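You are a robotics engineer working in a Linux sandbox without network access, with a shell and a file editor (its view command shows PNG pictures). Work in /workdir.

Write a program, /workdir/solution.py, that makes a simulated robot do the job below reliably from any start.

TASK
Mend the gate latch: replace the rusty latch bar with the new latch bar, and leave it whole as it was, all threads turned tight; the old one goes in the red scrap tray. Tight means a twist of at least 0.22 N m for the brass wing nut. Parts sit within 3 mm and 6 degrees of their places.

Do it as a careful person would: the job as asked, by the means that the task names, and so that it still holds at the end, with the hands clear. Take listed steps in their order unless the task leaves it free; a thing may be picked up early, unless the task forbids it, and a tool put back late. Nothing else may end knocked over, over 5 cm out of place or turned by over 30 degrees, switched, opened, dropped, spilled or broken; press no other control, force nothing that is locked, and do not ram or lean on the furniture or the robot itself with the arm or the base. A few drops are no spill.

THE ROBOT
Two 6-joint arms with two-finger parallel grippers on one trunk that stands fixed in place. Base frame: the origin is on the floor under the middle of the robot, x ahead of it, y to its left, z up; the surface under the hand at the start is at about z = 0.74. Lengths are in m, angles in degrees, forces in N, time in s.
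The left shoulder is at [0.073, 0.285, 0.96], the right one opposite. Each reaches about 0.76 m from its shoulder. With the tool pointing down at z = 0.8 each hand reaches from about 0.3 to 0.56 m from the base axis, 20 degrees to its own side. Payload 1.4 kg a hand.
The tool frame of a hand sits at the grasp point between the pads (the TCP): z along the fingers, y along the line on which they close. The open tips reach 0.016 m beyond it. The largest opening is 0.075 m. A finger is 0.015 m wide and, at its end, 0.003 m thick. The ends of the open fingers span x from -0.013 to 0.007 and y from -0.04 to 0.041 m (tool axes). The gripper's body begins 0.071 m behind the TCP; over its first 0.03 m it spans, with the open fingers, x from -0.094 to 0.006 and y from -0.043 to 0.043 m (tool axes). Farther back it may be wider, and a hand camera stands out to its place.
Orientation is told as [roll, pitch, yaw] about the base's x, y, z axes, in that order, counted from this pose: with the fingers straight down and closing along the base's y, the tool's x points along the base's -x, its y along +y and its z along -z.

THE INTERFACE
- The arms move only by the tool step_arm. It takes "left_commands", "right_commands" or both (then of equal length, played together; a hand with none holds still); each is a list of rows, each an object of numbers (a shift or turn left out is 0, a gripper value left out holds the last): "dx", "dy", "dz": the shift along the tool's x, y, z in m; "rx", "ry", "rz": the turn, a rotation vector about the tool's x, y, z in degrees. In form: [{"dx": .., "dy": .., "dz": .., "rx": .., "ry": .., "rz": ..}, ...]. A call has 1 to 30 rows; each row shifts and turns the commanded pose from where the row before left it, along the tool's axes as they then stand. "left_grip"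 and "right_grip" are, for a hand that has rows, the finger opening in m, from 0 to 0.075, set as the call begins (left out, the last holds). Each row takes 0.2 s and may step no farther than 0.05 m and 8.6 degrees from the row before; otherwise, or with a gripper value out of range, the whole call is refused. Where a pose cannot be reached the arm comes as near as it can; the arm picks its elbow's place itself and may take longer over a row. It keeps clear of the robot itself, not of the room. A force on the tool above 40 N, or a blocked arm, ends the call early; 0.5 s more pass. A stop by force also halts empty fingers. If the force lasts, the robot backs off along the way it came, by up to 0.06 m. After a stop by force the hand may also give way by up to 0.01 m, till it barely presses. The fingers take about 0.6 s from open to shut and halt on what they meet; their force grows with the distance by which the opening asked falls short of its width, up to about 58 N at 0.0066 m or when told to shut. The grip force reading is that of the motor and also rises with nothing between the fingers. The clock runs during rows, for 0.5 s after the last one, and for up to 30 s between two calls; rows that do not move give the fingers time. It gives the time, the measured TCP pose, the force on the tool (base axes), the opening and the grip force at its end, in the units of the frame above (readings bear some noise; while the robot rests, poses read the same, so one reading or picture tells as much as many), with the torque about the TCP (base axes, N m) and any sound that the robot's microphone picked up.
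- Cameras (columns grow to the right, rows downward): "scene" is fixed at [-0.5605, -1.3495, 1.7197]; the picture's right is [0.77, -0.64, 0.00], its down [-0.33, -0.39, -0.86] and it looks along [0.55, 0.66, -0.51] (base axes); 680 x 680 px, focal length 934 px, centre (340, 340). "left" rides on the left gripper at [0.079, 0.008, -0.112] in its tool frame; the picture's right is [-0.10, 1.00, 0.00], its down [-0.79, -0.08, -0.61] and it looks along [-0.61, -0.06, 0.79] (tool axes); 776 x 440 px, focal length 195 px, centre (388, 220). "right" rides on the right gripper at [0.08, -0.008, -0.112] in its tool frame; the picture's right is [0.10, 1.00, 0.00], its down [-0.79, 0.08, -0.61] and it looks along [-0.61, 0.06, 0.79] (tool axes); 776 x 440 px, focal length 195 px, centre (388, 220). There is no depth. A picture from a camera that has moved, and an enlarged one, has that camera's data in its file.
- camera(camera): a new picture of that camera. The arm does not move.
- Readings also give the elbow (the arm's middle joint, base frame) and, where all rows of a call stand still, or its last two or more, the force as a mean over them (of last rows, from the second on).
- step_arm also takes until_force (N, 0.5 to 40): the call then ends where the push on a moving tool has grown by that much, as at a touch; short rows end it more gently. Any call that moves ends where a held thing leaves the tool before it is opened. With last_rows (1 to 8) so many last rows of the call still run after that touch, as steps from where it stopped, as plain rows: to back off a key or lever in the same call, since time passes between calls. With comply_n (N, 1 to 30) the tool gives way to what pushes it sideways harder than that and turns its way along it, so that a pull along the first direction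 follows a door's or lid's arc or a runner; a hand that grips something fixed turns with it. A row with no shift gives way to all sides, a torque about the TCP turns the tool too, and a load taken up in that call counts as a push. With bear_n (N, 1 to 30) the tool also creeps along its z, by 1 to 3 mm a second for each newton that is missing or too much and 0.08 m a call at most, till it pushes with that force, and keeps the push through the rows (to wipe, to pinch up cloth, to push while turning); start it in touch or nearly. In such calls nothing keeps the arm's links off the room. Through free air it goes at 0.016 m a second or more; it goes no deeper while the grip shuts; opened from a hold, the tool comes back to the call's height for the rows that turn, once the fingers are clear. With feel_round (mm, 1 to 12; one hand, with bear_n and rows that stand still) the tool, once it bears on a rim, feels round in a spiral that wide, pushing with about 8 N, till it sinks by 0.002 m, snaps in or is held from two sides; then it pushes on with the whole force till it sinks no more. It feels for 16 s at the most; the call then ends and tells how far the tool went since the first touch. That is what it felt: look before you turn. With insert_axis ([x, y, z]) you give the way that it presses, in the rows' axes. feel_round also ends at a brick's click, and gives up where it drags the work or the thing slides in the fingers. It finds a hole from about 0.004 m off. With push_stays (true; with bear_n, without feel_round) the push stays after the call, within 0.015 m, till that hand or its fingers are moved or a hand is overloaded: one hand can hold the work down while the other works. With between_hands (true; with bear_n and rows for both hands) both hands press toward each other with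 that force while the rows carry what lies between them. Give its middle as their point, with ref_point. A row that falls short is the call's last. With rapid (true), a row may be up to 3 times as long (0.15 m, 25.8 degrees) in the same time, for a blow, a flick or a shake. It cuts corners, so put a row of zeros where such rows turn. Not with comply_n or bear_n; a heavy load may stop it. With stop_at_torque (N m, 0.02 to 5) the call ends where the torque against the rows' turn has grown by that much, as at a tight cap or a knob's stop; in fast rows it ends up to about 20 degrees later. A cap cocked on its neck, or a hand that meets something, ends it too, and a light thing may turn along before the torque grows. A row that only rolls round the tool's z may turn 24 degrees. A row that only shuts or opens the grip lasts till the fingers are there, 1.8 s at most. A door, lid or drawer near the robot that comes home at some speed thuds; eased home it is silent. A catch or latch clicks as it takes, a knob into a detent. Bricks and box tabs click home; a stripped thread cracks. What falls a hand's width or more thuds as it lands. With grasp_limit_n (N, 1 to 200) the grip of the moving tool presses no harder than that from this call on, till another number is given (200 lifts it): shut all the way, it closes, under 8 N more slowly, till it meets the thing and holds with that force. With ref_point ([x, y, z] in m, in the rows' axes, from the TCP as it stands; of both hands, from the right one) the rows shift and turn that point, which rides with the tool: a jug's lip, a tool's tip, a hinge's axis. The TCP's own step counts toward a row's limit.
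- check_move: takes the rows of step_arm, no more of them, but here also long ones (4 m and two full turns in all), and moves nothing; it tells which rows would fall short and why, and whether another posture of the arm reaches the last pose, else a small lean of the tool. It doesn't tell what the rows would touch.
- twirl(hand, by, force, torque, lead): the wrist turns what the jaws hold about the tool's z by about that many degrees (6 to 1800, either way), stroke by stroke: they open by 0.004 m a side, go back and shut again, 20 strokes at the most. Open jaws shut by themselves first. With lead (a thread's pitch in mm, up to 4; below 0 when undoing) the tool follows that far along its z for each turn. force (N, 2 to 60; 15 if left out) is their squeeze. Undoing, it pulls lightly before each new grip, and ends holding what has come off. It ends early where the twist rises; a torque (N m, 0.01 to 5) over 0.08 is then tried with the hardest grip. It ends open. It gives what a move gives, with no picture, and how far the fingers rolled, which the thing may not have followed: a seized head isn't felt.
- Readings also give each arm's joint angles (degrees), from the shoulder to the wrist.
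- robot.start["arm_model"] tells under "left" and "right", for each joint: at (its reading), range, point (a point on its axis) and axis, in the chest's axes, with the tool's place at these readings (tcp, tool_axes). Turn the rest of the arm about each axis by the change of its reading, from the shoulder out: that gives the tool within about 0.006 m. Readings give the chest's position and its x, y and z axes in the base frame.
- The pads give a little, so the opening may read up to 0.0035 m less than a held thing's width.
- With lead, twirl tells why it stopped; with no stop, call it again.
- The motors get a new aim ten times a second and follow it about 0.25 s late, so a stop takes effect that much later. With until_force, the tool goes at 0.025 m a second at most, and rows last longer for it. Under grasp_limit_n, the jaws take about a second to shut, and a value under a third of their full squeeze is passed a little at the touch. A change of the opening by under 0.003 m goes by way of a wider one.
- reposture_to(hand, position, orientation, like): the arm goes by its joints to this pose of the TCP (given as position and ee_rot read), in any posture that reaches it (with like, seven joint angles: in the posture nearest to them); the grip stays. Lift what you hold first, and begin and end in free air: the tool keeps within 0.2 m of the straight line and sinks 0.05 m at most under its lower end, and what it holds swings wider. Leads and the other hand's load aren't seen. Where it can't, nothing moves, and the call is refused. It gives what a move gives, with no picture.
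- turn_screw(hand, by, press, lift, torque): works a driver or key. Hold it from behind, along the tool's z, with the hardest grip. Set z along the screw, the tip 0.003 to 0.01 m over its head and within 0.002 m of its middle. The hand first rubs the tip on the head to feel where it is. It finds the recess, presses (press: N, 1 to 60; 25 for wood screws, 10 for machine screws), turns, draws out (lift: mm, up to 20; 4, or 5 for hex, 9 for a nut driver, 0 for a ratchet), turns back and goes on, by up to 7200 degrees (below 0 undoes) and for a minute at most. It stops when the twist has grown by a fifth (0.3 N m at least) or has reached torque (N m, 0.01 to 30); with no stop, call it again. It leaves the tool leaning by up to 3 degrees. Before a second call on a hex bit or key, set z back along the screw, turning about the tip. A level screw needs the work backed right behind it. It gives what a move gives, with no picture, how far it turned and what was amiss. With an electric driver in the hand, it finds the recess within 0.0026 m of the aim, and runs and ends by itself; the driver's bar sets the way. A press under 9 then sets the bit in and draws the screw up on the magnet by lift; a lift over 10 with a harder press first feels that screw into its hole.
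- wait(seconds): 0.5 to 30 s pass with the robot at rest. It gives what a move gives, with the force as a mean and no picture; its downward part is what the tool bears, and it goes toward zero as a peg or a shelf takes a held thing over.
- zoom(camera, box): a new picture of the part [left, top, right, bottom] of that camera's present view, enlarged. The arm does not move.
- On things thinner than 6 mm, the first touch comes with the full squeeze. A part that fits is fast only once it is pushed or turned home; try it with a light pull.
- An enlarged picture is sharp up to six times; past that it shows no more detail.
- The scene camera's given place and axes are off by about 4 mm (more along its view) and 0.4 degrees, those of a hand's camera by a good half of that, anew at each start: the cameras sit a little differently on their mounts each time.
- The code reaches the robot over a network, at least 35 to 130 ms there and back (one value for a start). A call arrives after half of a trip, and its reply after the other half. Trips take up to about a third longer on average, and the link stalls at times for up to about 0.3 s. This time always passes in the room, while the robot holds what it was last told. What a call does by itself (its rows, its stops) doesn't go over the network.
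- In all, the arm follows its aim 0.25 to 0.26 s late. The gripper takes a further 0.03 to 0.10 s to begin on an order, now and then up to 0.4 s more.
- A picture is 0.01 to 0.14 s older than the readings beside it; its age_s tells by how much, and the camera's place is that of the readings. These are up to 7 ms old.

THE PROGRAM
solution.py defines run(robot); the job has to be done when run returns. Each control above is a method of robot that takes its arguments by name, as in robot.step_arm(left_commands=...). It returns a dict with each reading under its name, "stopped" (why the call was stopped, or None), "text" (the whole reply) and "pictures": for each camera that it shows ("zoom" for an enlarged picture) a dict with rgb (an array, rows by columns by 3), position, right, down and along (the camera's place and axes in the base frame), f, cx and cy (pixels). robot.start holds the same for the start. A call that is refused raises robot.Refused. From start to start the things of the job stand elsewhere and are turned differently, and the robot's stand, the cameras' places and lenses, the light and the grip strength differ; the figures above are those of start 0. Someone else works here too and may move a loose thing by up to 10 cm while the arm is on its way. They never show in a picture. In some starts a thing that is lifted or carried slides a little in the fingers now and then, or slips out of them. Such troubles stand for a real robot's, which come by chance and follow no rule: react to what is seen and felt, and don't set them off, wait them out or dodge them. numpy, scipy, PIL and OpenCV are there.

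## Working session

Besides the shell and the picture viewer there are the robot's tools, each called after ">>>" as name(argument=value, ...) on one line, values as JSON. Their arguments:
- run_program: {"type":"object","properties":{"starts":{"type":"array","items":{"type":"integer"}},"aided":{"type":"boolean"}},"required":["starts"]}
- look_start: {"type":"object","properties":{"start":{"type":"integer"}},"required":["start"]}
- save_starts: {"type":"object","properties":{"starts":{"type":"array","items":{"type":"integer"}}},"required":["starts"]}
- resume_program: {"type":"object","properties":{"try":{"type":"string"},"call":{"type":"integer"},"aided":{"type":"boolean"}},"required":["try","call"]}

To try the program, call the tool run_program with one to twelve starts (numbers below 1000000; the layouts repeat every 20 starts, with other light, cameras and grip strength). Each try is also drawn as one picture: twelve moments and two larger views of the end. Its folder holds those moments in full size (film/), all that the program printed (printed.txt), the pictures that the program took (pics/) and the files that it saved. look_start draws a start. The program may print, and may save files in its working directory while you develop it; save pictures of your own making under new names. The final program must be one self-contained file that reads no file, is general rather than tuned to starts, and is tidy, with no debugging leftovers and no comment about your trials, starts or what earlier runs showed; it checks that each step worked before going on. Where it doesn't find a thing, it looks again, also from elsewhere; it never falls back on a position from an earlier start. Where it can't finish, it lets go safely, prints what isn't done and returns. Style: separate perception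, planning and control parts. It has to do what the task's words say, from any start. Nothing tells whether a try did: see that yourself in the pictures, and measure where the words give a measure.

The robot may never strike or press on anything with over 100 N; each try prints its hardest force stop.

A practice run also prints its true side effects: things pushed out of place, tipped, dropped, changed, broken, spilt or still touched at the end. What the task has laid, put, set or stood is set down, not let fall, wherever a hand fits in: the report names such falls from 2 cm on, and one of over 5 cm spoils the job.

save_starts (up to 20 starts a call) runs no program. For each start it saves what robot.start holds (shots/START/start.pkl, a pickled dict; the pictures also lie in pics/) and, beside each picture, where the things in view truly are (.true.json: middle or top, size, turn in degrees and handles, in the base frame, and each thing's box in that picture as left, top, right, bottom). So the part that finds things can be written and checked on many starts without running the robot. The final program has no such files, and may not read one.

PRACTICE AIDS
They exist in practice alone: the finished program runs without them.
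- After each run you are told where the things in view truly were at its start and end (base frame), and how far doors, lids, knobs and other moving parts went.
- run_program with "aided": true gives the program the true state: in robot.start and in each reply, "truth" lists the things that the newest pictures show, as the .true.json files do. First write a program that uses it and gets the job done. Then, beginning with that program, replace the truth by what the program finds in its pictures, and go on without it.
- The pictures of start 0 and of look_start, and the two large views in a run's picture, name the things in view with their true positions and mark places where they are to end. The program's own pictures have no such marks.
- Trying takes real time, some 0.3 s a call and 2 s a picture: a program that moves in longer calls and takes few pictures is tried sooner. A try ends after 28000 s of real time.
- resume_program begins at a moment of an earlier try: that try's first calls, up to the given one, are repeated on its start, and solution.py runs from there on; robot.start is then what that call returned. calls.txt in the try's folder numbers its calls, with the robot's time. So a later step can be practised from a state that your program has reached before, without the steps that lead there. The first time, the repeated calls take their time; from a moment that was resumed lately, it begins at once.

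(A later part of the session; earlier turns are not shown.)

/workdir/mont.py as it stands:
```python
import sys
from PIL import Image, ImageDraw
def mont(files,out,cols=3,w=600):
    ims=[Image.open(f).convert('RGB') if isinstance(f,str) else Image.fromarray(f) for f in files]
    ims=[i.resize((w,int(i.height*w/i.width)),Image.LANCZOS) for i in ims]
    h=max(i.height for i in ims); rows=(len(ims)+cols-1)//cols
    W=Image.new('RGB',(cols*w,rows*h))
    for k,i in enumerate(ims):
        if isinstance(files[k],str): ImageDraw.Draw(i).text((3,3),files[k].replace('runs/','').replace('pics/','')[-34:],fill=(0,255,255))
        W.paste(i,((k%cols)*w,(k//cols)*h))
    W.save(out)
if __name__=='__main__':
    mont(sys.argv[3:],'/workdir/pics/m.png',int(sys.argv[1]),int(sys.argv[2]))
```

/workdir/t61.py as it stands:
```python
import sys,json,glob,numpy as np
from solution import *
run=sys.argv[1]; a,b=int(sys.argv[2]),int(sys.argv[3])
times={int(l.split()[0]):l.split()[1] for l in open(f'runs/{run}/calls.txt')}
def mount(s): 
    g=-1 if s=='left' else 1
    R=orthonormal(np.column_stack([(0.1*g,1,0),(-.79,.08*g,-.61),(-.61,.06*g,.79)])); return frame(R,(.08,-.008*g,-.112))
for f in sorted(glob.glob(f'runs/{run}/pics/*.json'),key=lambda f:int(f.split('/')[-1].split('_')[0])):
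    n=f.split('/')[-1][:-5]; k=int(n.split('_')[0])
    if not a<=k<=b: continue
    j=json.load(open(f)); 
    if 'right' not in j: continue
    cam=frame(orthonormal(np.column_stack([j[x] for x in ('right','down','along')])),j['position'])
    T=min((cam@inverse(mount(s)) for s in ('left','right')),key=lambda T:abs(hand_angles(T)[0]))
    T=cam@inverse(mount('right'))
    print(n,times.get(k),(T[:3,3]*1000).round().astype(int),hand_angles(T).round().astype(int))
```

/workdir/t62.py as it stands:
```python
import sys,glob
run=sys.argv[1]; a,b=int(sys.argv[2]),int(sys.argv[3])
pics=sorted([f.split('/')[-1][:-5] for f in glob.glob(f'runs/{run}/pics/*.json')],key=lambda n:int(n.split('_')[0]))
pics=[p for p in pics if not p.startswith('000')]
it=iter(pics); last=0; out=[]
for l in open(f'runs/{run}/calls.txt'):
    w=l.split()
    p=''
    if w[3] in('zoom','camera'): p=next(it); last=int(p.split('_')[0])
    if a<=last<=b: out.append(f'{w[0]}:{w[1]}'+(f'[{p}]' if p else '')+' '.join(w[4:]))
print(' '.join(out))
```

>>> run_program(starts=[160,161,162,163,164,165,166,167,168,169,170,171])

```text
start 160: the program ran to its end; ended at 1119 s after 783 calls; force stops 0; side effects: none; picture: runs/023_start160/film.png
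truly, at the start (base frame, m): latch board middle [0.378, -0.193, 0.772], turned -96.0 degrees; new latch bar middle [0.395, -0.507, 0.758], turned 48.0 degrees; iron rosette middle [0.392, -0.069, 0.789], turned -96.0 degrees; guide strap middle [0.372, -0.248, 0.79], turned -6.0 degrees; brass wing nut middle [0.392, -0.069, 0.803], turned -96.0 degrees; brass wing nut middle [0.338, -0.244, 0.805], turned -96.0 degrees; brass wing nut middle [0.406, -0.251, 0.805], turned -96.0 degrees; rusty latch bar middle [0.379, -0.183, 0.795], turned -96.0 degrees; red scrap tray top [0.39, 0.065, 0.744], turned -90.0 degrees; gate latch leaflet middle [0.575, -0.242, 0.888], turned -88.0 degrees; red scrap tray middle [0.39, 0.065, 0.755], turned -90.0 degrees; beeswax candle middle [0.285, 0.314, 0.783], turned -90.0 degrees; beeswax candle middle [0.285, 0.362, 0.783], turned -90.0 degrees; brass spacer middle [0.155, 0.35, 0.757], turned -90.0 degrees; beeswax candle middle [0.285, 0.41, 0.783], turned -90.0 degrees
truly, at the end (base frame, m): latch board middle [0.379, -0.191, 0.772], turned -97.0 degrees; new latch bar middle [0.379, -0.181, 0.795], turned -97.0 degrees; iron rosette middle [0.394, -0.067, 0.789], turned -52.0 degrees; guide strap middle [0.373, -0.246, 0.79], turned -7.0 degrees; brass wing nut middle [0.393, -0.067, 0.803], turned -11.0 degrees; brass wing nut middle [0.338, -0.241, 0.805], turned -30.0 degrees; brass wing nut middle [0.406, -0.249, 0.805], turned -34.0 degrees; rusty latch bar middle [0.392, 0.063, 0.762], turned -180.0 degrees; red scrap tray top [0.39, 0.065, 0.744], turned -90.0 degrees; beeswax candle middle [0.285, 0.314, 0.783], turned -90.0 degrees; red scrap tray middle [0.39, 0.065, 0.755], turned -90.0 degrees; candlestick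 foot middle [0.19, 0.655, 0.819], turned -90.0 degrees; candlestick leaflet middle [0.479, 0.655, 0.873], turned -90.0 degrees; gate latch leaflet middle [0.575, -0.242, 0.888], turned -88.0 degrees
Setback: the fingers have slipped off the pivot wing nut.
The pivot wing nut took a twist of 0.48 N m.
The near wing nut took a twist of 0.39 N m.
The far wing nut took a twist of 0.57 N m.
The gate latch is mended.

start 161: the program ran to its end; ended at 1131 s after 774 calls; force stops 0; side effects: none; picture: runs/023_start161/film.png
truly, at the start (base frame, m): latch board middle [0.347, -0.125, 0.772], turned -112.0 degrees; new latch bar middle [0.427, -0.416, 0.758], turned 2.0 degrees; iron rosette middle [0.395, -0.01, 0.789], turned -112.0 degrees; guide strap middle [0.327, -0.176, 0.79], turned -22.0 degrees; brass wing nut middle [0.395, -0.01, 0.803], turned -112.0 degrees; brass wing nut middle [0.295, -0.163, 0.805], turned -112.0 degrees; brass wing nut middle [0.358, -0.189, 0.805], turned -112.0 degrees; rusty latch bar middle [0.351, -0.116, 0.795], turned -112.0 degrees; red scrap tray top [0.39, 0.165, 0.744], turned -90.0 degrees; gate latch leaflet middle [0.574, -0.117, 0.888], turned -89.0 degrees; red scrap tray middle [0.39, 0.165, 0.755], turned -90.0 degrees; beeswax candle middle [0.285, 0.414, 0.783], turned -90.0 degrees
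truly, at the end (base frame, m): latch board middle [0.347, -0.125, 0.772], turned -112.0 degrees; new latch bar middle [0.351, -0.116, 0.795], turned -112.0 degrees; iron rosette middle [0.395, -0.009, 0.789], turned -112.0 degrees; guide strap middle [0.326, -0.176, 0.79], turned -22.0 degrees; brass wing nut middle [0.394, -0.009, 0.803], turned 168.0 degrees; brass wing nut middle [0.295, -0.163, 0.805], turned -16.0 degrees; brass wing nut middle [0.358, -0.189, 0.805], turned -22.0 degrees; rusty latch bar middle [0.386, 0.164, 0.762], turned 180.0 degrees; red scrap tray top [0.39, 0.165, 0.744], turned -90.0 degrees; beeswax candle middle [0.285, 0.414, 0.783], turned -90.0 degrees; beeswax candle middle [0.285, 0.462, 0.783], turned -90.0 degrees; beeswax candle middle [0.285, 0.51, 0.783], turned -90.0 degrees; red scrap tray middle [0.39, 0.165, 0.755], turned -90.0 degrees; beeswax candle middle [0.285, 0.558, 0.783], turned -90.0 degrees; beeswax candle middle [0.285, 0.606, 0.783], turned -90.0 degrees
The pivot wing nut took a twist of 0.48 N m.
The near wing nut took a twist of 0.41 N m.
The far wing nut took a twist of 0.41 N m.
The gate latch is mended.

start 162: the program ran to its end; ended at 1105 s after 745 calls; force stops 0; side effects: none; picture: runs/023_start162/film.png
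truly, at the start (base frame, m): latch board middle [0.337, -0.157, 0.772], turned -87.0 degrees; new latch bar middle [0.318, -0.444, 0.758], turned -6.0 degrees; iron rosette middle [0.331, -0.032, 0.789], turned -87.0 degrees; guide strap middle [0.34, -0.212, 0.79], turned 3.0 degrees; brass wing nut middle [0.331, -0.032, 0.803], turned -87.0 degrees; brass wing nut middle [0.306, -0.213, 0.805], turned -87.0 degrees; brass wing nut middle [0.374, -0.21, 0.805], turned -87.0 degrees; rusty latch bar middle [0.337, -0.147, 0.795], turned -87.0 degrees; red scrap tray top [0.34, 0.115, 0.744], turned -90.0 degrees; gate latch leaflet middle [0.498, -0.186, 0.888], turned -93.0 degrees; red scrap tray middle [0.34, 0.115, 0.755], turned -90.0 degrees; beeswax candle middle [0.235, 0.364, 0.783], turned -90.0 degrees; beeswax candle middle [0.235, 0.412, 0.783], turned -90.0 degrees
truly, at the end (base frame, m): latch board middle [0.337, -0.157, 0.772], turned -87.0 degrees; new latch bar middle [0.336, -0.147, 0.795], turned -87.0 degrees; iron rosette middle [0.332, -0.033, 0.789], turned -88.0 degrees; guide strap middle [0.339, -0.212, 0.79], turned 3.0 degrees; brass wing nut middle [0.331, -0.032, 0.803], turned -8.0 degrees; brass wing nut middle [0.305, -0.214, 0.805], turned -27.0 degrees; brass wing nut middle [0.373, -0.211, 0.805], turned -23.0 degrees; rusty latch bar middle [0.339, 0.115, 0.762], turned -179.0 degrees; red scrap tray top [0.34, 0.115, 0.744], turned -90.0 degrees; beeswax candle middle [0.235, 0.364, 0.783], turned -90.0 degrees; beeswax candle middle [0.235, 0.412, 0.783], turned -90.0 degrees; beeswax candle middle [0.235, 0.46, 0.783], turned -90.0 degrees; beeswax candle middle [0.235, 0.508, 0.783], turned -90.0 degrees; beeswax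 candle middle [0.235, 0.556, 0.783], turned -90.0 degrees; red scrap tray middle [0.34, 0.115, 0.755], turned -90.0 degrees; gate latch leaflet middle [0.498, -0.186, 0.888], turned -93.0 degrees
The pivot wing nut took a twist of 0.42 N m.
The near wing nut took a twist of 0.40 N m.
The far wing nut took a twist of 0.39 N m.
The gate latch is mended.

start 163: the program ran to its end; ended at 1166 s after 784 calls; force stops 0; side effects: none; picture: runs/023_start163/film.png
truly, at the start (base frame, m): latch board middle [0.385, -0.007, 0.772], turned -102.0 degrees; new latch bar middle [0.465, -0.319, 0.758], turned 13.0 degrees; iron rosette middle [0.41, 0.115, 0.789], turned -102.0 degrees; guide strap middle [0.374, -0.061, 0.79], turned -12.0 degrees; brass wing nut middle [0.41, 0.115, 0.803], turned -102.0 degrees; brass wing nut middle [0.341, -0.055, 0.805], turned -102.0 degrees; brass wing nut middle [0.408, -0.068, 0.805], turned -102.0 degrees; rusty latch bar middle [0.387, 0.002, 0.795], turned -102.0 degrees; red scrap tray top [0.39, 0.265, 0.744], turned -90.0 degrees; red scrap tray middle [0.39, 0.265, 0.755], turned -90.0 degrees; gate latch leaflet middle [0.557, -0.047, 0.888], turned -90.0 degrees; beeswax candle middle [0.285, 0.514, 0.783], turned -90.0 degrees; beeswax candle middle [0.285, 0.562, 0.783], turned -90.0 degrees
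truly, at the end (base frame, m): latch board middle [0.384, -0.008, 0.772], turned -101.0 degrees; new latch bar middle [0.386, 0.003, 0.795], turned -101.0 degrees; iron rosette middle [0.409, 0.115, 0.789], turned -101.0 degrees; guide strap middle [0.373, -0.062, 0.79], turned -11.0 degrees; brass wing nut middle [0.409, 0.115, 0.803], turned -45.0 degrees; brass wing nut middle [0.34, -0.055, 0.805], turned -61.0 degrees; brass wing nut middle [0.407, -0.068, 0.805], turned -62.0 degrees; rusty latch bar middle [0.389, 0.264, 0.762], turned 180.0 degrees; red scrap tray top [0.39, 0.265, 0.744], turned -90.0 degrees; red scrap tray middle [0.39, 0.265, 0.755], turned -90.0 degrees; beeswax candle middle [0.285, 0.514, 0.783], turned -90.0 degrees; beeswax candle middle [0.285, 0.562, 0.783], turned -90.0 degrees; brass spacer middle [0.155, 0.55, 0.757], turned -90.0 degrees; beeswax candle middle [0.285, 0.61, 0.783], turned -90.0 degrees; beeswax candle middle [0.285, 0.658, 0.783], turned -90.0 degrees
The pivot wing nut took a twist of 0.50 N m.
The near wing nut took a twist of 0.39 N m.
The far wing nut took a twist of 0.56 N m.
The gate latch is mended.

start 164: the program ran to its end; ended at 1131 s after 766 calls; force stops 0; side effects: none; picture: runs/023_start164/film.png
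truly, at the start (base frame, m): latch board middle [0.301, -0.058, 0.772], turned -82.0 degrees; new latch bar middle [0.3, -0.296, 0.758], turned -1.0 degrees; iron rosette middle [0.283, 0.066, 0.789], turned -82.0 degrees; guide strap middle [0.308, -0.113, 0.79], turned 8.0 degrees; brass wing nut middle [0.283, 0.066, 0.803], turned -82.0 degrees; brass wing nut middle [0.275, -0.117, 0.805], turned -82.0 degrees; brass wing nut middle [0.342, -0.108, 0.805], turned -82.0 degrees; rusty latch bar middle [0.299, -0.048, 0.795], turned -82.0 degrees; red scrap tray top [0.34, 0.215, 0.744], turned -90.0 degrees; gate latch leaflet middle [0.515, -0.101, 0.888], turned -90.0 degrees; red scrap tray middle [0.34, 0.215, 0.755], turned -90.0 degrees; beeswax candle middle [0.235, 0.464, 0.783], turned -90.0 degrees; beeswax candle middle [0.235, 0.512, 0.783], turned -90.0 degrees
truly, at the end (base frame, m): latch board middle [0.3, -0.058, 0.772], turned -82.0 degrees; new latch bar middle [0.299, -0.048, 0.795], turned -82.0 degrees; iron rosette middle [0.284, 0.066, 0.789], turned -82.0 degrees; guide strap middle [0.309, -0.113, 0.79], turned 8.0 degrees; brass wing nut middle [0.283, 0.066, 0.803], turned 9.0 degrees; brass wing nut middle [0.274, -0.117, 0.805], turned -7.0 degrees; brass wing nut middle [0.341, -0.108, 0.805], turned -11.0 degrees; rusty latch bar middle [0.336, 0.223, 0.762], turned 0.0 degrees; red scrap tray top [0.34, 0.215, 0.744], turned -90.0 degrees; beeswax candle middle [0.235, 0.464, 0.783], turned -90.0 degrees; red scrap tray middle [0.34, 0.215, 0.755], turned -90.0 degrees; beeswax candle middle [0.235, 0.512, 0.783], turned -90.0 degrees; beeswax candle middle [0.235, 0.56, 0.783], turned -90.0 degrees; beeswax candle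 middle [0.235, 0.608, 0.783], turned -90.0 degrees; iron ball middle [0.105, 0.585, 0.76], turned -90.0 degrees; beeswax candle middle [0.235, 0.656, 0.783], turned -90.0 degrees
The pivot wing nut took a twist of 0.42 N m.
The near wing nut took a twist of 0.46 N m.
The far wing nut took a twist of 0.47 N m.
The gate latch is mended.

start 165: the program ran to its end; ended at 1250 s after 884 calls; force stops 0; side effects: none; picture: runs/023_start165/film.png
truly, at the start (base frame, m): latch board middle [0.265, -0.156, 0.772], turned -116.0 degrees; new latch bar middle [0.267, -0.396, 0.758], turned 5.0 degrees; iron rosette middle [0.32, -0.043, 0.789], turned -116.0 degrees; guide strap middle [0.24, -0.205, 0.79], turned -26.0 degrees; brass wing nut middle [0.32, -0.043, 0.803], turned -116.0 degrees; brass wing nut middle [0.21, -0.19, 0.805], turned -116.0 degrees; brass wing nut middle [0.271, -0.22, 0.805], turned -116.0 degrees; rusty latch bar middle [0.269, -0.147, 0.795], turned -116.0 degrees; red scrap tray top [0.29, 0.115, 0.744], turned -90.0 degrees; gate latch leaflet middle [0.474, -0.175, 0.888], turned -90.0 degrees; red scrap tray middle [0.29, 0.115, 0.755], turned -90.0 degrees; beeswax candle middle [0.185, 0.364, 0.783], turned -90.0 degrees; beeswax candle middle [0.185, 0.412, 0.783], turned -90.0 degrees
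truly, at the end (base frame, m): latch board middle [0.263, -0.157, 0.772], turned -116.0 degrees; new latch bar middle [0.268, -0.147, 0.795], turned -116.0 degrees; iron rosette middle [0.317, -0.045, 0.789], turned -116.0 degrees; guide strap middle [0.238, -0.207, 0.79], turned -26.0 degrees; brass wing nut middle [0.318, -0.044, 0.803], turned 173.0 degrees; brass wing nut middle [0.208, -0.191, 0.805], turned -76.0 degrees; brass wing nut middle [0.269, -0.221, 0.805], turned 64.0 degrees; rusty latch bar middle [0.298, 0.116, 0.762], turned -180.0 degrees; red scrap tray top [0.29, 0.115, 0.744], turned -90.0 degrees; beeswax candle middle [0.185, 0.364, 0.783], turned -90.0 degrees; beeswax candle middle [0.185, 0.412, 0.783], turned -90.0 degrees; beeswax candle middle [0.185, 0.46, 0.783], turned -90.0 degrees; beeswax candle middle [0.185, 0.508, 0.783], turned -90.0 degrees; red scrap tray middle [0.29, 0.115, 0.755], turned -90.0 degrees; beeswax candle middle [0.185, 0.556, 0.783], turned -90.0 degrees; brass candle cup middle [-0.09, 0.365, 0.757], turned -90.0 degrees
The pivot wing nut took a twist of 0.43 N m.
The near wing nut took a twist of 0.62 N m.
The far wing nut took a twist of 0.39 N m.
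The gate latch is mended.

start 166: the program ran to its end; ended at 1095 s after 763 calls; force stops 0; side effects: none; picture: runs/023_start166/film.png
truly, at the start (base frame, m): latch board middle [0.35, -0.102, 0.772], turned -88.0 degrees; new latch bar middle [0.411, -0.385, 0.758], turned -138.0 degrees; iron rosette middle [0.344, 0.023, 0.789], turned -88.0 degrees; guide strap middle [0.352, -0.157, 0.79], turned 2.0 degrees; brass wing nut middle [0.344, 0.023, 0.803], turned -88.0 degrees; brass wing nut middle [0.318, -0.158, 0.805], turned -88.0 degrees; brass wing nut middle [0.386, -0.155, 0.805], turned -88.0 degrees; rusty latch bar middle [0.349, -0.092, 0.795], turned -88.0 degrees; red scrap tray top [0.44, 0.165, 0.744], turned -90.0 degrees; red scrap tray middle [0.44, 0.165, 0.755], turned -90.0 degrees; gate latch leaflet middle [0.608, -0.131, 0.888], turned -85.0 degrees; beeswax candle middle [0.335, 0.414, 0.783], turned -90.0 degrees; beeswax candle middle [0.335, 0.462, 0.783], turned -90.0 degrees; brass spacer middle [0.205, 0.45, 0.757], turned -90.0 degrees
truly, at the end (base frame, m): latch board middle [0.348, -0.102, 0.772], turned -87.0 degrees; new latch bar middle [0.347, -0.092, 0.795], turned -88.0 degrees; iron rosette middle [0.343, 0.023, 0.789], turned -88.0 degrees; guide strap middle [0.351, -0.157, 0.79], turned 3.0 degrees; brass wing nut middle [0.342, 0.023, 0.803], turned 3.0 degrees; brass wing nut middle [0.316, -0.159, 0.805], turned -33.0 degrees; brass wing nut middle [0.384, -0.156, 0.805], turned -23.0 degrees; rusty latch bar middle [0.438, 0.163, 0.762], turned 180.0 degrees; red scrap tray top [0.44, 0.165, 0.744], turned -90.0 degrees; beeswax candle middle [0.335, 0.414, 0.783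], turned -90.0 degrees; iron ball middle [0.205, 0.535, 0.76], turned -90.0 degrees; red scrap tray middle [0.44, 0.165, 0.755], turned -90.0 degrees
Setback: the rosette has slipped out of the fingers.
The pivot wing nut took a twist of 0.40 N m.
The near wing nut took a twist of 0.49 N m.
The far wing nut took a twist of 0.48 N m.
The gate latch is mended.

start 167: the program ran to its end; ended at 1133 s after 783 calls; force stops 0; side effects: none; picture: runs/023_start167/film.png
truly, at the start (base frame, m): latch board middle [0.393, -0.145, 0.772], turned -110.0 degrees; new latch bar middle [0.407, -0.476, 0.758], turned -20.0 degrees; iron rosette middle [0.437, -0.028, 0.789], turned -110.0 degrees; guide strap middle [0.374, -0.197, 0.79], turned -20.0 degrees; brass wing nut middle [0.437, -0.028, 0.803], turned -110.0 degrees; brass wing nut middle [0.342, -0.185, 0.805], turned -110.0 degrees; brass wing nut middle [0.406, -0.209, 0.805], turned -110.0 degrees; rusty latch bar middle [0.397, -0.136, 0.795], turned -110.0 degrees; red scrap tray top [0.44, 0.115, 0.744], turned -90.0 degrees; gate latch leaflet middle [0.609, -0.183, 0.888], turned -89.0 degrees; red scrap tray middle [0.44, 0.115, 0.755], turned -90.0 degrees; beeswax candle middle [0.335, 0.364, 0.783], turned -90.0 degrees; beeswax candle middle [0.335, 0.412, 0.783], turned -90.0 degrees; brass spacer middle [0.205, 0.4, 0.757], turned -90.0 degrees
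truly, at the end (base frame, m): latch board middle [0.394, -0.146, 0.772], turned -111.0 degrees; new latch bar middle [0.398, -0.136, 0.795], turned -111.0 degrees; iron rosette middle [0.438, -0.029, 0.789], turned -111.0 degrees; guide strap middle [0.374, -0.197, 0.79], turned -21.0 degrees; brass wing nut middle [0.438, -0.029, 0.803], turned -8.0 degrees; brass wing nut middle [0.343, -0.185, 0.805], turned -24.0 degrees; brass wing nut middle [0.407, -0.209, 0.805], turned 60.0 degrees; rusty latch bar middle [0.441, 0.117, 0.762], turned 0.0 degrees; red scrap tray top [0.44, 0.115, 0.744], turned -90.0 degrees; beeswax candle middle [0.335, 0.364, 0.783], turned -90.0 degrees; beeswax candle middle [0.335, 0.412, 0.783], turned -90.0 degrees; brass spacer middle [0.205, 0.4, 0.757], turned -90.0 degrees; beeswax candle middle [0.335, 0.46, 0.783], turned -90.0 degrees; brass candle cup middle [0.128, 0.4, 0.757], turned -90.0 degrees; iron ball middle [0.205, 0.485, 0.76], turned -90.0 degrees; beeswax candle middle [0.335, 0.508, 0.783], turned -90.0 degrees
The pivot wing nut took a twist of 0.40 N m.
The near wing nut took a twist of 0.49 N m.
The far wing nut took a twist of 0.43 N m.
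The gate latch is mended.

start 168: the program ran to its end; ended at 1131 s after 731 calls; force stops 0; side effects: none; picture: runs/023_start168/film.png
truly, at the start (base frame, m): latch board middle [0.293, -0.28, 0.772], turned -90.0 degrees; new latch bar middle [0.443, -0.534, 0.758], turned 170.0 degrees; iron rosette middle [0.293, -0.155, 0.789], turned -90.0 degrees; guide strap middle [0.293, -0.335, 0.79], turned 0.0 degrees; brass wing nut middle [0.293, -0.155, 0.803], turned -90.0 degrees; brass wing nut middle [0.259, -0.335, 0.805], turned -90.0 degrees; brass wing nut middle [0.327, -0.335, 0.805], turned -90.0 degrees; rusty latch bar middle [0.293, -0.27, 0.795], turned -90.0 degrees; red scrap tray top [0.34, 0.065, 0.744], turned -90.0 degrees; red scrap tray middle [0.34, 0.065, 0.755], turned -90.0 degrees; gate latch leaflet middle [0.52, -0.269, 0.888], turned -89.0 degrees; beeswax candle middle [0.235, 0.314, 0.783], turned -90.0 degrees
truly, at the end (base frame, m): latch board middle [0.293, -0.28, 0.772], turned -90.0 degrees; new latch bar middle [0.293, -0.27, 0.795], turned -90.0 degrees; iron rosette middle [0.292, -0.156, 0.789], turned -90.0 degrees; guide strap middle [0.292, -0.335, 0.79], turned 0.0 degrees; brass wing nut middle [0.292, -0.155, 0.803], turned -16.0 degrees; brass wing nut middle [0.259, -0.335, 0.805], turned -33.0 degrees; brass wing nut middle [0.327, -0.335, 0.805], turned -29.0 degrees; rusty latch bar middle [0.34, 0.068, 0.762], turned 0.0 degrees; red scrap tray top [0.34, 0.065, 0.744], turned -90.0 degrees; beeswax candle middle [0.235, 0.314, 0.783], turned -90.0 degrees; beeswax candle middle [0.235, 0.362, 0.783], turned -90.0 degrees; beeswax candle middle [0.235, 0.41, 0.783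], turned -90.0 degrees; beeswax candle middle [0.235, 0.458, 0.783], turned -90.0 degrees; beeswax candle middle [0.235, 0.506, 0.783], turned -90.0 degrees; red scrap tray middle [0.34, 0.065, 0.755], turned -90.0 degrees; gate latch leaflet middle [0.52, -0.269, 0.888], turned -89.0 degrees
The pivot wing nut took a twist of 0.39 N m.
The near wing nut took a twist of 0.48 N m.
The far wing nut took a twist of 0.41 N m.
The gate latch is mended.

start 169: the program ran to its end; ended at 1403 s after 1022 calls; force stops 0; side effects: none; picture: runs/023_start169/film.png
truly, at the start (base frame, m): latch board middle [0.245, -0.131, 0.772], turned -82.0 degrees; new latch bar middle [0.269, -0.455, 0.758], turned 147.0 degrees; iron rosette middle [0.227, -0.007, 0.789], turned -82.0 degrees; guide strap middle [0.253, -0.185, 0.79], turned 8.0 degrees; brass wing nut middle [0.227, -0.007, 0.803], turned -82.0 degrees; brass wing nut middle [0.219, -0.19, 0.805], turned -82.0 degrees; brass wing nut middle [0.286, -0.18, 0.805], turned -82.0 degrees; rusty latch bar middle [0.243, -0.121, 0.795], turned -82.0 degrees; red scrap tray top [0.29, 0.115, 0.744], turned -90.0 degrees; red scrap tray middle [0.29, 0.115, 0.755], turned -90.0 degrees; gate latch leaflet middle [0.472, -0.197, 0.888], turned -91.0 degrees; beeswax candle middle [0.185, 0.364, 0.783], turned -90.0 degrees; beeswax candle middle [0.185, 0.412, 0.783], turned -90.0 degrees; beeswax candle middle [0.185, 0.46, 0.783], turned -90.0 degrees
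truly, at the end (base frame, m): latch board middle [0.244, -0.13, 0.772], turned -81.0 degrees; new latch bar middle [0.241, -0.12, 0.795], turned -82.0 degrees; iron rosette middle [0.225, -0.006, 0.789], turned -82.0 degrees; guide strap middle [0.251, -0.184, 0.79], turned 9.0 degrees; brass wing nut middle [0.225, -0.007, 0.803], turned -80.0 degrees; brass wing nut middle [0.218, -0.19, 0.805], turned -75.0 degrees; brass wing nut middle [0.285, -0.18, 0.805], turned -25.0 degrees; rusty latch bar middle [0.276, 0.104, 0.762], turned -4.0 degrees; red scrap tray top [0.29, 0.115, 0.744], turned -90.0 degrees; beeswax candle middle [0.185, 0.364, 0.783], turned -90.0 degrees; beeswax candle middle [0.185, 0.412, 0.783], turned -90.0 degrees; red scrap tray middle [0.29, 0.115, 0.755], turned -90.0 degrees; gate latch leaflet middle [0.472, -0.197, 0.888], turned -91.0 degrees; candlestick leaflet middle [0.379, 0.705, 0.873], turned -90.0 degrees
Setback: the left arm fell short: out of reach.
Setback: the rusty bar has shifted in the fingers.
The pivot wing nut took a twist of 0.47 N m.
The near wing nut took a twist of 0.44 N m.
The far wing nut took a twist of 0.58 N m.
The gate latch is mended.

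start 170: the program ran to its end; ended at 1258 s after 905 calls; force stops 0; side effects: none; picture: runs/023_start170/film.png
truly, at the start (base frame, m): latch board middle [0.241, -0.116, 0.772], turned -112.0 degrees; new latch bar middle [0.314, -0.42, 0.758], turned -37.0 degrees; iron rosette middle [0.287, 0.001, 0.789], turned -112.0 degrees; guide strap middle [0.221, -0.167, 0.79], turned -22.0 degrees; brass wing nut middle [0.287, 0.001, 0.803], turned -112.0 degrees; brass wing nut middle [0.189, -0.154, 0.805], turned -112.0 degrees; brass wing nut middle [0.252, -0.179, 0.805], turned -112.0 degrees; rusty latch bar middle [0.245, -0.106, 0.795], turned -112.0 degrees; red scrap tray top [0.29, 0.215, 0.744], turned -90.0 degrees; gate latch leaflet middle [0.467, -0.081, 0.888], turned -85.0 degrees; red scrap tray middle [0.29, 0.215, 0.755], turned -90.0 degrees
truly, at the end (base frame, m): latch board middle [0.258, -0.117, 0.772], turned -113.0 degrees; new latch bar middle [0.262, -0.107, 0.795], turned -113.0 degrees; iron rosette middle [0.306, -0.003, 0.789], turned -113.0 degrees; guide strap middle [0.237, -0.168, 0.79], turned -23.0 degrees; brass wing nut middle [0.306, -0.002, 0.803], turned -2.0 degrees; brass wing nut middle [0.205, -0.155, 0.805], turned -71.0 degrees; brass wing nut middle [0.268, -0.181, 0.805], turned -23.0 degrees; rusty latch bar middle [0.299, 0.214, 0.762], turned -180.0 degrees; red scrap tray top [0.29, 0.215, 0.744], turned -90.0 degrees; red scrap tray middle [0.29, 0.215, 0.755], turned -90.0 degrees; beeswax candle middle [0.185, 0.464, 0.783], turned -90.0 degrees; beeswax candle middle [0.185, 0.512, 0.783], turned -90.0 degrees; beeswax candle middle [0.185, 0.56, 0.783], turned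 -90.0 degrees; beeswax candle middle [0.185, 0.608, 0.783], turned -90.0 degrees; beeswax candle middle [0.185, 0.656, 0.783], turned -90.0 degrees
The pivot wing nut took a twist of 0.43 N m.
The near wing nut took a twist of 0.42 N m.
The far wing nut took a twist of 0.47 N m.
The gate latch is mended.

start 171: the program ran to its end; ended at 1077 s after 744 calls; force stops 0; side effects: none; picture: runs/023_start171/film.png
truly, at the start (base frame, m): latch board middle [0.358, -0.081, 0.772], turned -61.0 degrees; new latch bar middle [0.421, -0.375, 0.758], turned -14.0 degrees; iron rosette middle [0.297, 0.028, 0.789], turned -61.0 degrees; guide strap middle [0.385, -0.129, 0.79], turned 29.0 degrees; brass wing nut middle [0.297, 0.028, 0.803], turned -61.0 degrees; brass wing nut middle [0.355, -0.146, 0.805], turned -61.0 degrees; brass wing nut middle [0.415, -0.112, 0.805], turned -61.0 degrees; rusty latch bar middle [0.353, -0.072, 0.795], turned -61.0 degrees; red scrap tray top [0.39, 0.215, 0.744], turned -90.0 degrees; red scrap tray middle [0.39, 0.215, 0.755], turned -90.0 degrees; gate latch leaflet middle [0.581, -0.083, 0.888], turned -92.0 degrees; beeswax candle middle [0.285, 0.464, 0.783], turned -90.0 degrees; beeswax candle middle [0.285, 0.512, 0.783], turned -90.0 degrees
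truly, at the end (base frame, m): latch board middle [0.357, -0.081, 0.772], turned -61.0 degrees; new latch bar middle [0.353, -0.072, 0.795], turned -60.0 degrees; iron rosette middle [0.296, 0.027, 0.789], turned -60.0 degrees; guide strap middle [0.384, -0.13, 0.79], turned 29.0 degrees; brass wing nut middle [0.296, 0.028, 0.803], turned -1.0 degrees; brass wing nut middle [0.354, -0.146, 0.805], turned -19.0 degrees; brass wing nut middle [0.413, -0.113, 0.805], turned -24.0 degrees; rusty latch bar middle [0.39, 0.223, 0.762], turned 0.0 degrees; red scrap tray top [0.39, 0.215, 0.744], turned -90.0 degrees; beeswax candle middle [0.285, 0.464, 0.783], turned -90.0 degrees; beeswax candle middle [0.285, 0.512, 0.783], turned -90.0 degrees; red scrap tray middle [0.39, 0.215, 0.755], turned -90.0 degrees; brass spacer middle [0.155, 0.5, 0.757], turned -90.0 degrees; beeswax candle middle [0.285, 0.56, 0.783], turned -90.0 degrees; beeswax candle middle [0.285, 0.608, 0.783], turned -90.0 degrees; iron ball middle [0.155, 0.585, 0.76], turned -90.0 degrees
The pivot wing nut took a twist of 0.40 N m.
The near wing nut took a twist of 0.43 N m.
The far wing nut took a twist of 0.53 N m.
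The gate latch is mended.
```

```bash
cd /workdir && cp solution.py solution_023.py && rm -rf src_v10 && cp -r src src_v10 && f(){ python3 t61.py $1 $2 $3 | sed 's/_zoom//g; s/ [0-9.]* \[/ [/; s/ None//; s/\[ */[/g; s/  */ /g' | tr '\n' '|' | fold -w 240; echo; }; f 023_start160 0 620
```

```text
000_left [273 17 967] [0 -1 -11]|000_scene [-13 -1107 1496] [-122 83 124]|000_right [360 -296 966] [0 0 0]|001 [273 17 967] [0 -1 -11]|002 [360 -295 966] [0 0 0]|003_right [360 -295 966] [0 0 0]|007_right [279 -147 957] [2 -1 1]|011 [344 -7
3 921] [2 -12 -12]|014 [386 -75 871] [-1 0 50]|016 [360 -104 875] [3 -13 -70]|019 [366 -27 955] [1 -13 -10]|020_left [366 -27 955] [1 -13 -10]|024 [366 -289 920] [1 -2 -2]|026 [370 -249 870] [0 -2 59]|029 [372 -274 871] [2 0 -62]|031 [369 -
291 950] [1 -2 -1]|032_right [369 -291 950] [1 -2 -1]|036 [390 -61 846] [3 -1 -8]|038 [390 -64 813] [3 0 -8]|051 [392 -64 901] [2 -1 -2]|054 [388 -61 847] [4 -10 19]|057 [392 -61 815] [3 -10 19]|063 [393 -62 814] [1 -6 -66]|070 [395 -60 815
] [2 -6 -67]|077 [396 -59 819] [2 -6 -66]|083 [396 -60 818] [2 -6 -66]|089 [395 -59 819] [2 -6 -67]|095 [394 -60 817] [2 -6 -67]|104 [394 -61 818] [2 -6 -66]|112 [395 -61 820] [2 -6 -67]|118 [395 -60 820] [2 -6 -67]|124 [395 -60 821] [2 -6 
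-67]|130 [397 -60 823] [2 -6 -66]|137 [395 -60 824] [2 -6 -66]|142 [393 -62 840] [-1 -11 115]|145 [340 -103 803] [3 -9 -9]|150 [341 -106 823] [4 -8 -9]|152 [341 -238 849] [2 -3 -9]|154 [339 -238 815] [2 -1 -9]|161 [343 -241 817] [2 2 -90]|1
67 [342 -241 819] [2 2 -90]|174 [343 -240 818] [2 2 -90]|180 [342 -241 820] [2 2 -90]|185 [343 -240 820] [2 2 -90]|191 [342 -240 820] [2 2 -90]|197 [343 -241 821] [2 2 -90]|202 [343 -240 822] [2 2 -90]|208 [343 -239 822] [2 2 -90]|213 [343 
-240 823] [2 1 -90]|221 [342 -240 823] [2 1 -90]|229 [343 -240 824] [2 1 -90]|234 [339 -237 841] [-2 -2 91]|236 [333 -171 800] [2 -1 -10]|241 [334 -170 820] [2 -1 -10]|244 [408 -249 846] [2 -2 -9]|246 [408 -248 814] [2 -1 -9]|251 [409 -249 
816] [2 1 -86]|258 [410 -251 818] [2 1 -86]|263 [410 -250 817] [2 1 -86]|268 [410 -249 819] [2 1 -86]|274 [409 -249 818] [2 1 -86]|280 [409 -250 820] [2 1 -86]|286 [410 -250 820] [2 1 -86]|291 [409 -250 821] [2 1 -86]|297 [411 -250 823] [2 
1 -86]|304 [410 -251 822] [2 1 -86]|311 [410 -249 823] [2 1 -86]|319 [410 -249 823] [2 1 -86]|324 [408 -247 839] [-2 -2 95]|328 [430 -182 803] [2 1 -69]|333 [430 -182 822] [3 1 -69]|336 [374 -244 837] [2 -2 -9]|338 [373 -243 804] [2 -2 -9]|
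343 [374 -243 831] [2 -2 -9]|345 [361 -337 794] [1 -2 -9]|350 [364 -336 817] [0 -2 -9]|353 [391 -54 839] [3 -16 -31]|355 [390 -56 807] [2 -16 -20]|363 [391 -61 833] [3 -16 -21]|365 [432 -119 800] [2 -17 13]|370 [434 -118 820] [3 -18 12]|372
 [363 76 904] [3 -12 -2]|375 [384 -163 841] [2 -2 21]|378 [383 -163 806] [2 -2 21]|384 [382 -160 845] [2 -2 21]|386 [406 76 822] [2 2 -62]|387_right [406 76 822] [2 2 -62]|390 [407 71 789] [2 2 -61]|395 [408 70 808] [2 2 -62]|397 [391 19 90
2] [3 -1 -2]|401 [380 -523 797] [-1 0 75]|403 [384 -525 770] [-2 0 77]|406 [384 -526 785] [-2 0 77]|409 [384 -162 844] [2 1 -68]|411 [385 -162 836] [3 1 -69]|416 [385 -163 829] [3 1 -69]|418 [384 -162 822] [2 1 -69]|420 [384 -163 816] [3 1 
-69]|422 [384 -163 809] [2 1 -69]|427 [386 -164 841] [3 1 -69]|430 [433 -117 821] [2 -10 13]|432 [432 -117 787] [2 -10 14]|438 [435 -119 797] [2 -10 12]|440 [392 -58 834] [3 -7 -31]|442 [392 -58 825] [3 -8 -32]|447 [393 -60 817] [3 -8 -32]|
449 [393 -60 812] [3 -8 -32]|451 [393 -60 805] [3 -8 -31]|456 [395 -61 837] [3 -8 -32]|459 [362 -339 818] [2 -2 -9]|461 [363 -337 785] [1 -2 -9]|468 [365 -335 796] [1 -2 -9]|470 [373 -242 829] [2 -1 -9]|472 [372 -242 821] [1 -2 -9]|476 [373
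 -242 813] [1 -2 -9]|478 [372 -242 810] [1 -2 -9]|480 [373 -244 804] [2 -1 -9]|485 [375 -242 837] [1 -1 -9]|487 [381 -174 868] [2 -1 -2]|489 [396 -58 868] [3 -1 -2]|491 [376 -246 867] [2 -2 -2]|494 [337 -105 822] [3 -8 -8]|496 [338 -105 789
] [3 -8 -8]|502 [339 -106 802] [3 -8 -8]|504 [394 -63 836] [0 -10 110]|506 [393 -61 828] [0 -10 110]|509 [392 -62 821] [0 -10 110]|515 [392 -63 819] [-1 -10 106]|521 [393 -61 822] [-1 -10 107]|527 [391 -62 820] [-1 -10 107]|532 [393 -62 820
] [-1 -10 107]|538 [390 -63 817] [-1 -10 107]|546 [391 -62 818] [-1 -10 107]|551 [392 -63 818] [-1 -10 107]|557 [391 -61 817] [-1 -10 107]|562 [392 -62 815] [-1 -10 107]|568 [390 -62 816] [-1 -11 107]|582 [391 -61 816] [-1 -10 107]|596 [390
 -62 813] [-1 -10 106]|604 [391 -62 846] [0 -11 75]|606 [332 -169 820] [3 -1 -9]|608 [330 -170 788] [3 -1 -8]|613 [331 -167 801] [2 -1 -9]|615 [338 -238 833] [-3 -2 86]|617 [336 -239 824] [-3 -1 86]|
```

```bash
cd /workdir && P=runs/023_start160/pics; python3 mont.py 2 776 $P/036_zoom.png $P/038_zoom.png $P/051_zoom.png $P/057_zoom.png $P/353_zoom.png $P/355_zoom.png; python3 t62.py 023_start160 36 54
```

```text
29:65.4[036_zoom] 30:67.2 31:67.2[038_zoom] 32:68.1 33:68.9 34:69.7 35:70.7 36:72.9 37:73.6 38:74.6 39:75.9 40:79.4 41:79.5[051_zoom] 42:82.9 43:84.3 44:84.4[054_zoom] 45:86.0
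```

View /workdir/pics/m.png

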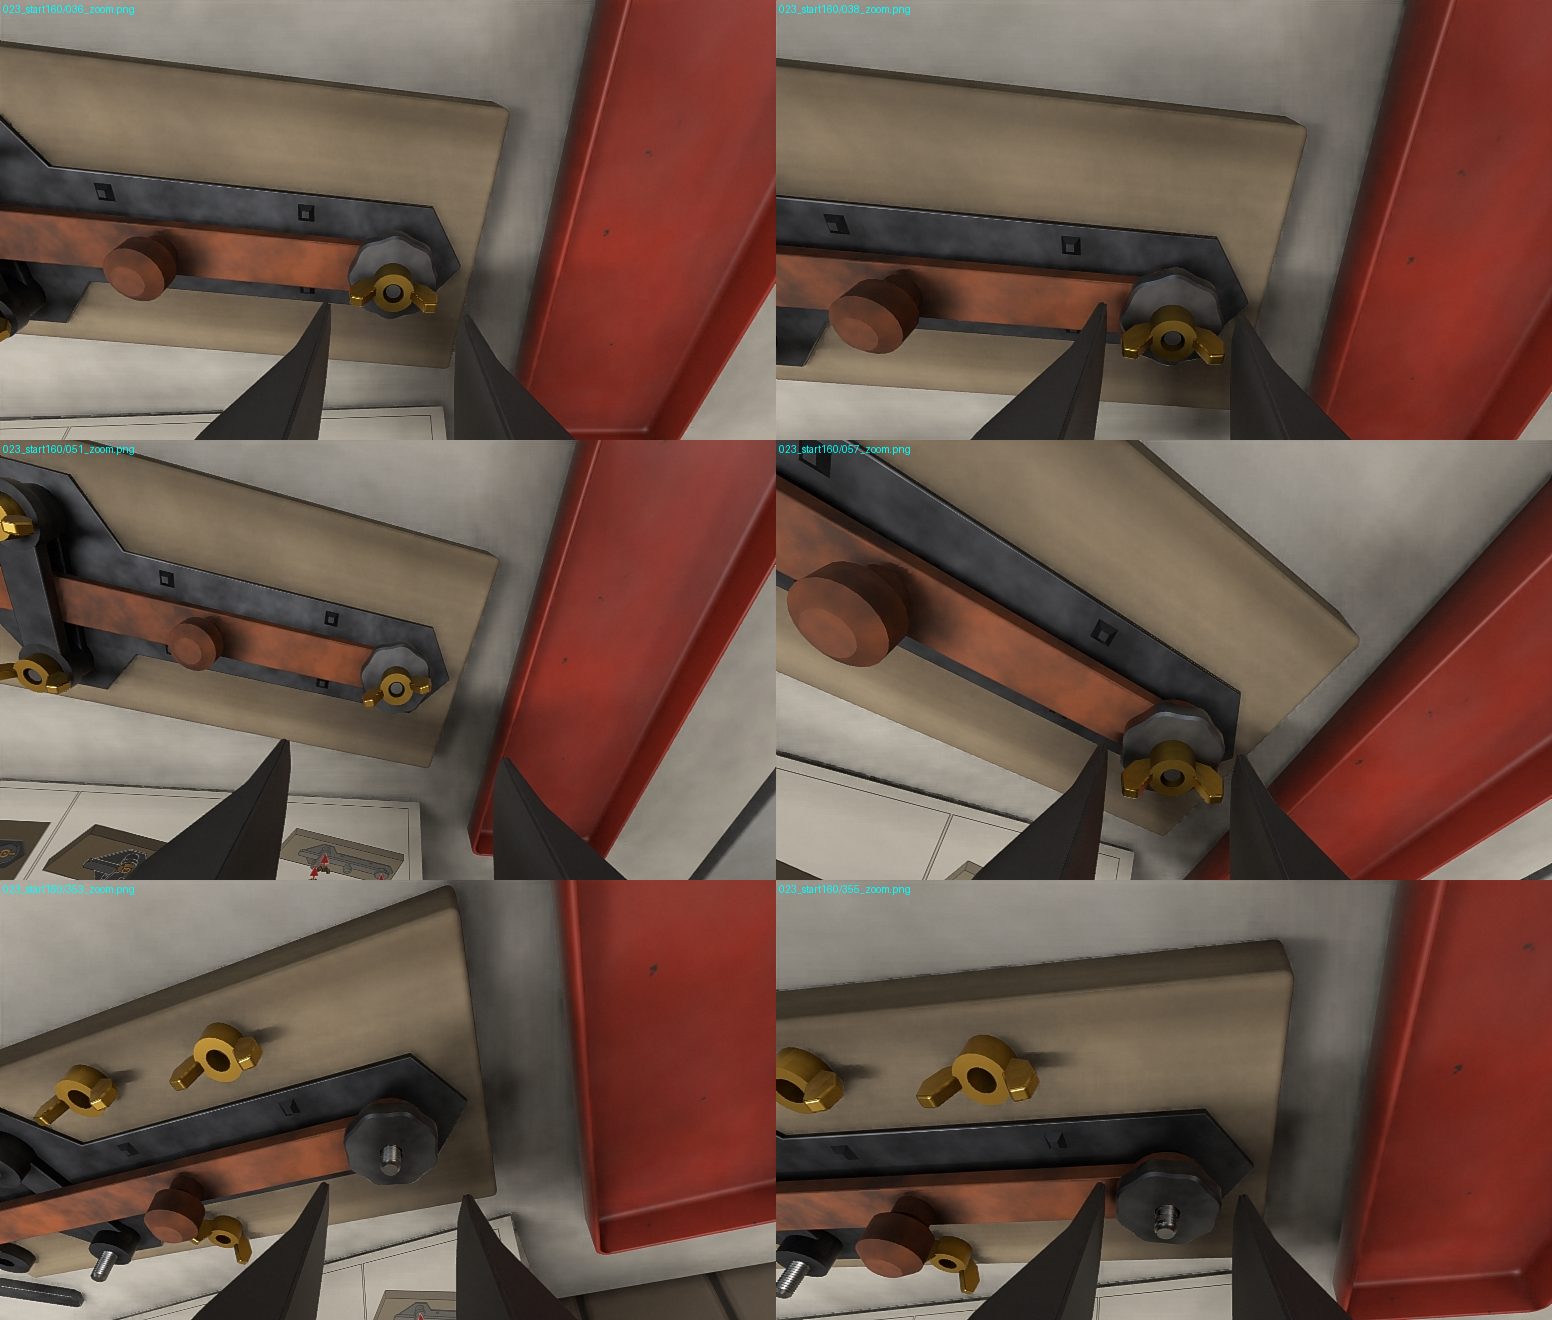

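```bash
cd /workdir && sed -n 1,128p src/b_models.py | grep -v '^$' | cut -c1-130
```

```text
# ======================================================================================
# The things of the job. Each has its origin in its underside, with z up
# ======================================================================================
TABLE = 0.74
WOOD = 28 * MM
PLATE = 3 * MM
STUD_TOP = 63.4 * MM
STUDS = {"pivot": (-125, 0), "near": (55, -34), "far": (55, 34)}
KNOB = np.array([100, 0, 27]) * MM
TRAY_FLOOR = 4 * MM
PITCH = 1.25 * MM
FINGERTIP = 16 * MM
LEANS = (0, -8, 8, -16, 16, -24, 24, -32, 32)
WING_DOWN = 19
def on_table(pose):
    return planar(*pose[:2, 3], TABLE, yaw_of(pose))
def board_model():
    pieces = [prism(mirrored([(-164.9, 64.8), (164.9, 64.8)]), 0.6, 27.2, 0.9),
              prism(mirrored([(-158, 0), (-140, 26), (23, 26)]), 28, 30.9, 0.6),
              prism(mirrored([(19.9, 26), (40.1, 52), (70, 52), (110.1, 0)]), 28, 30.9, 0.6)]
    for name, (x, y) in STUDS.items():
        post = 37 if name == "pivot" else 46
        pieces += [prism(circle(10.9, x, y), 30.9, post),
                   lathe([(4, post), (4, 62.6), (3.2, STUD_TOP / MM)], x, y)]
    return Solid(pieces, spacing=4)
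def bar_model():
    return Solid([prism(circle(15), 0, 8),
                  prism(mirrored([(8, 10.9), (241, 10.9), (245, 6.9)]), 0, 8, 0.6),
                  prism(circle(7, 100), 8, 18.7),
                  lathe([(7, 18.4), (11, 19.9), (11, 32), (5.9, 37)], 100)],
                 [(0, 0, 8, 4.35, 1)], spacing=7, creases=1)
def rosette_model():
    lobes = np.add.outer(np.arange(8) * 45, [-4, 4]).ravel() * DEG
    return Solid([prism(19.5 * np.c_[np.cos(lobes), np.sin(lobes)], 0, 8, 0.8)],
                 [(0, 0, 8, 4.35, 1)], creases=2)
def strap_model():
    ends = [prism(circle(13.04, 0, y), 0, 8) for y in (-34, 34)]
    return Solid(ends + [prism(mirrored([(-8.95, 28), (8.95, 28)]), 0, 8, 0.6)],
                 [(0, y, 8, 4.35, 1) for y in (-34, 34)])
def nut_model():
    wing = [(7, 2.5), (13.75, 5.25), (17.85, 12), (16.7, 20), (12.2, 20.85), (6.5, 10.1)]
    wings = [[(side * x, y, z) for x, z, y in prism(wing, -2.06, 2.06, 0.4)] for side in (-1, 1)]
    return Solid([prism(circle(8.55), 0, 11.2)] + wings,
                 [(0, 0, 11.2, 4.15, 1), (0, 0, 0, 4.15, -1)], spacing=1.5)
def leaflet_model():
    return Solid([[(x, y + back, z) for x in (-210, 210) for y, z in ((-55, 0), (17, 297))
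                   for back in (0, 2)]], spacing=6)
def leaflet_border(margin):
    """Points along the upper part of the leaflet's outline, so far outside it."""
    sides = [(side * (210 + margin), z) for side in (-1, 1) for z in range(80, 290, 25)]
    top = [(x, 297 + margin) for x in range(-195, 196, 39)]
    return [(x, 0.242 * z - 55, z) for x, z in sides + top]
def tray_border(margin):
    """Points along the tray's rim, so far outside it."""
    half = [(x, 55 + margin) for x in range(-120, 121, 60)] + [(150 + margin, y) for y in (-25, 25)]
    return [(side * x, side * y, 22) for x, y in half for side in (-1, 1)]
@dataclass(eq=False)
class Grasp:
    """The tool's pose in a part's frame, the part's width there, and how little it is liked."""
    pose: np.ndarray
    width: float
    dislike: float = 0.0
    @property
    def opening(self):
        return min(self.width + 15 * MM, 47 * MM)
    @property
    def makeshift(self):
        """Whether it is from the side or by a wing: the fingers then hide most of the part."""
        return tilt_of(self.pose @ FINGERS_DOWN) > 41 or self.width < 6 * MM
def tool_at(point, yaw, lean):
    """The tool's pose with the fingertips down at point (mm); it leans about its closing line."""
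    clear = 4 * abs(np.cos(lean * DEG)) + 6 * abs(np.sin(lean * DEG))
    return (shift(*np.add(point, (0, 0, clear)) * MM) @ turn(z=yaw) @ turn(y=lean)
            @ FINGERS_DOWN @ shift(1.5 * MM, 0, 4 * MM - FINGERTIP))
def grasps_at(point, yaws, width, dislike=0.0, leans=LEANS):
    return [Grasp(tool_at(point, yaw, lean), width * MM, dislike) for yaw in yaws for lean in leans]
def resting(roll=0, spin=0, height=0):
    """The pose over the ground of a part that is rolled over, and spun about its own axis."""
    return shift(z=height * MM) @ turn(x=roll) @ turn(z=spin)
def sidelong_grasps(x, z, height, yaws, width, dislike=0.0):
    """Grasps at a point of a part that lies on either side with its origin so high."""
    return [Grasp(inverse(resting(90 * side, 0, height)) @ grasp.pose, grasp.width, dislike)
            for side in (-1, 1)
            for grasp in grasps_at((x, -side * z, 1.5), yaws, width, leans=range(-48, 49, 8))]
def nut_grasp(yaw, lean):
    """A wing nut is held by the hub at a yaw of 0 and by the tips of its wings at 90."""
    by_hub = abs(wrap(yaw, 180)) < 45
    return Grasp(tool_at((0, 0, 3), yaw, lean), (17 if by_hub else 35.7) * MM, 0.5 * by_hub)
@dataclass(eq=False)
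class Kind:
    """What a thing looks like and, for a part, how it is taken. Lengths are in mm here."""
```

```bash
cd /workdir && python3 mont.py 3 620 $(for s in 160 161 162 163 164 165 166 167 168 169 170 171; do ls runs/023_start$s/pics/*.png | sort -t/ -k4 -n | tail -3 | head -1; done)
```

```text
(no output)
```

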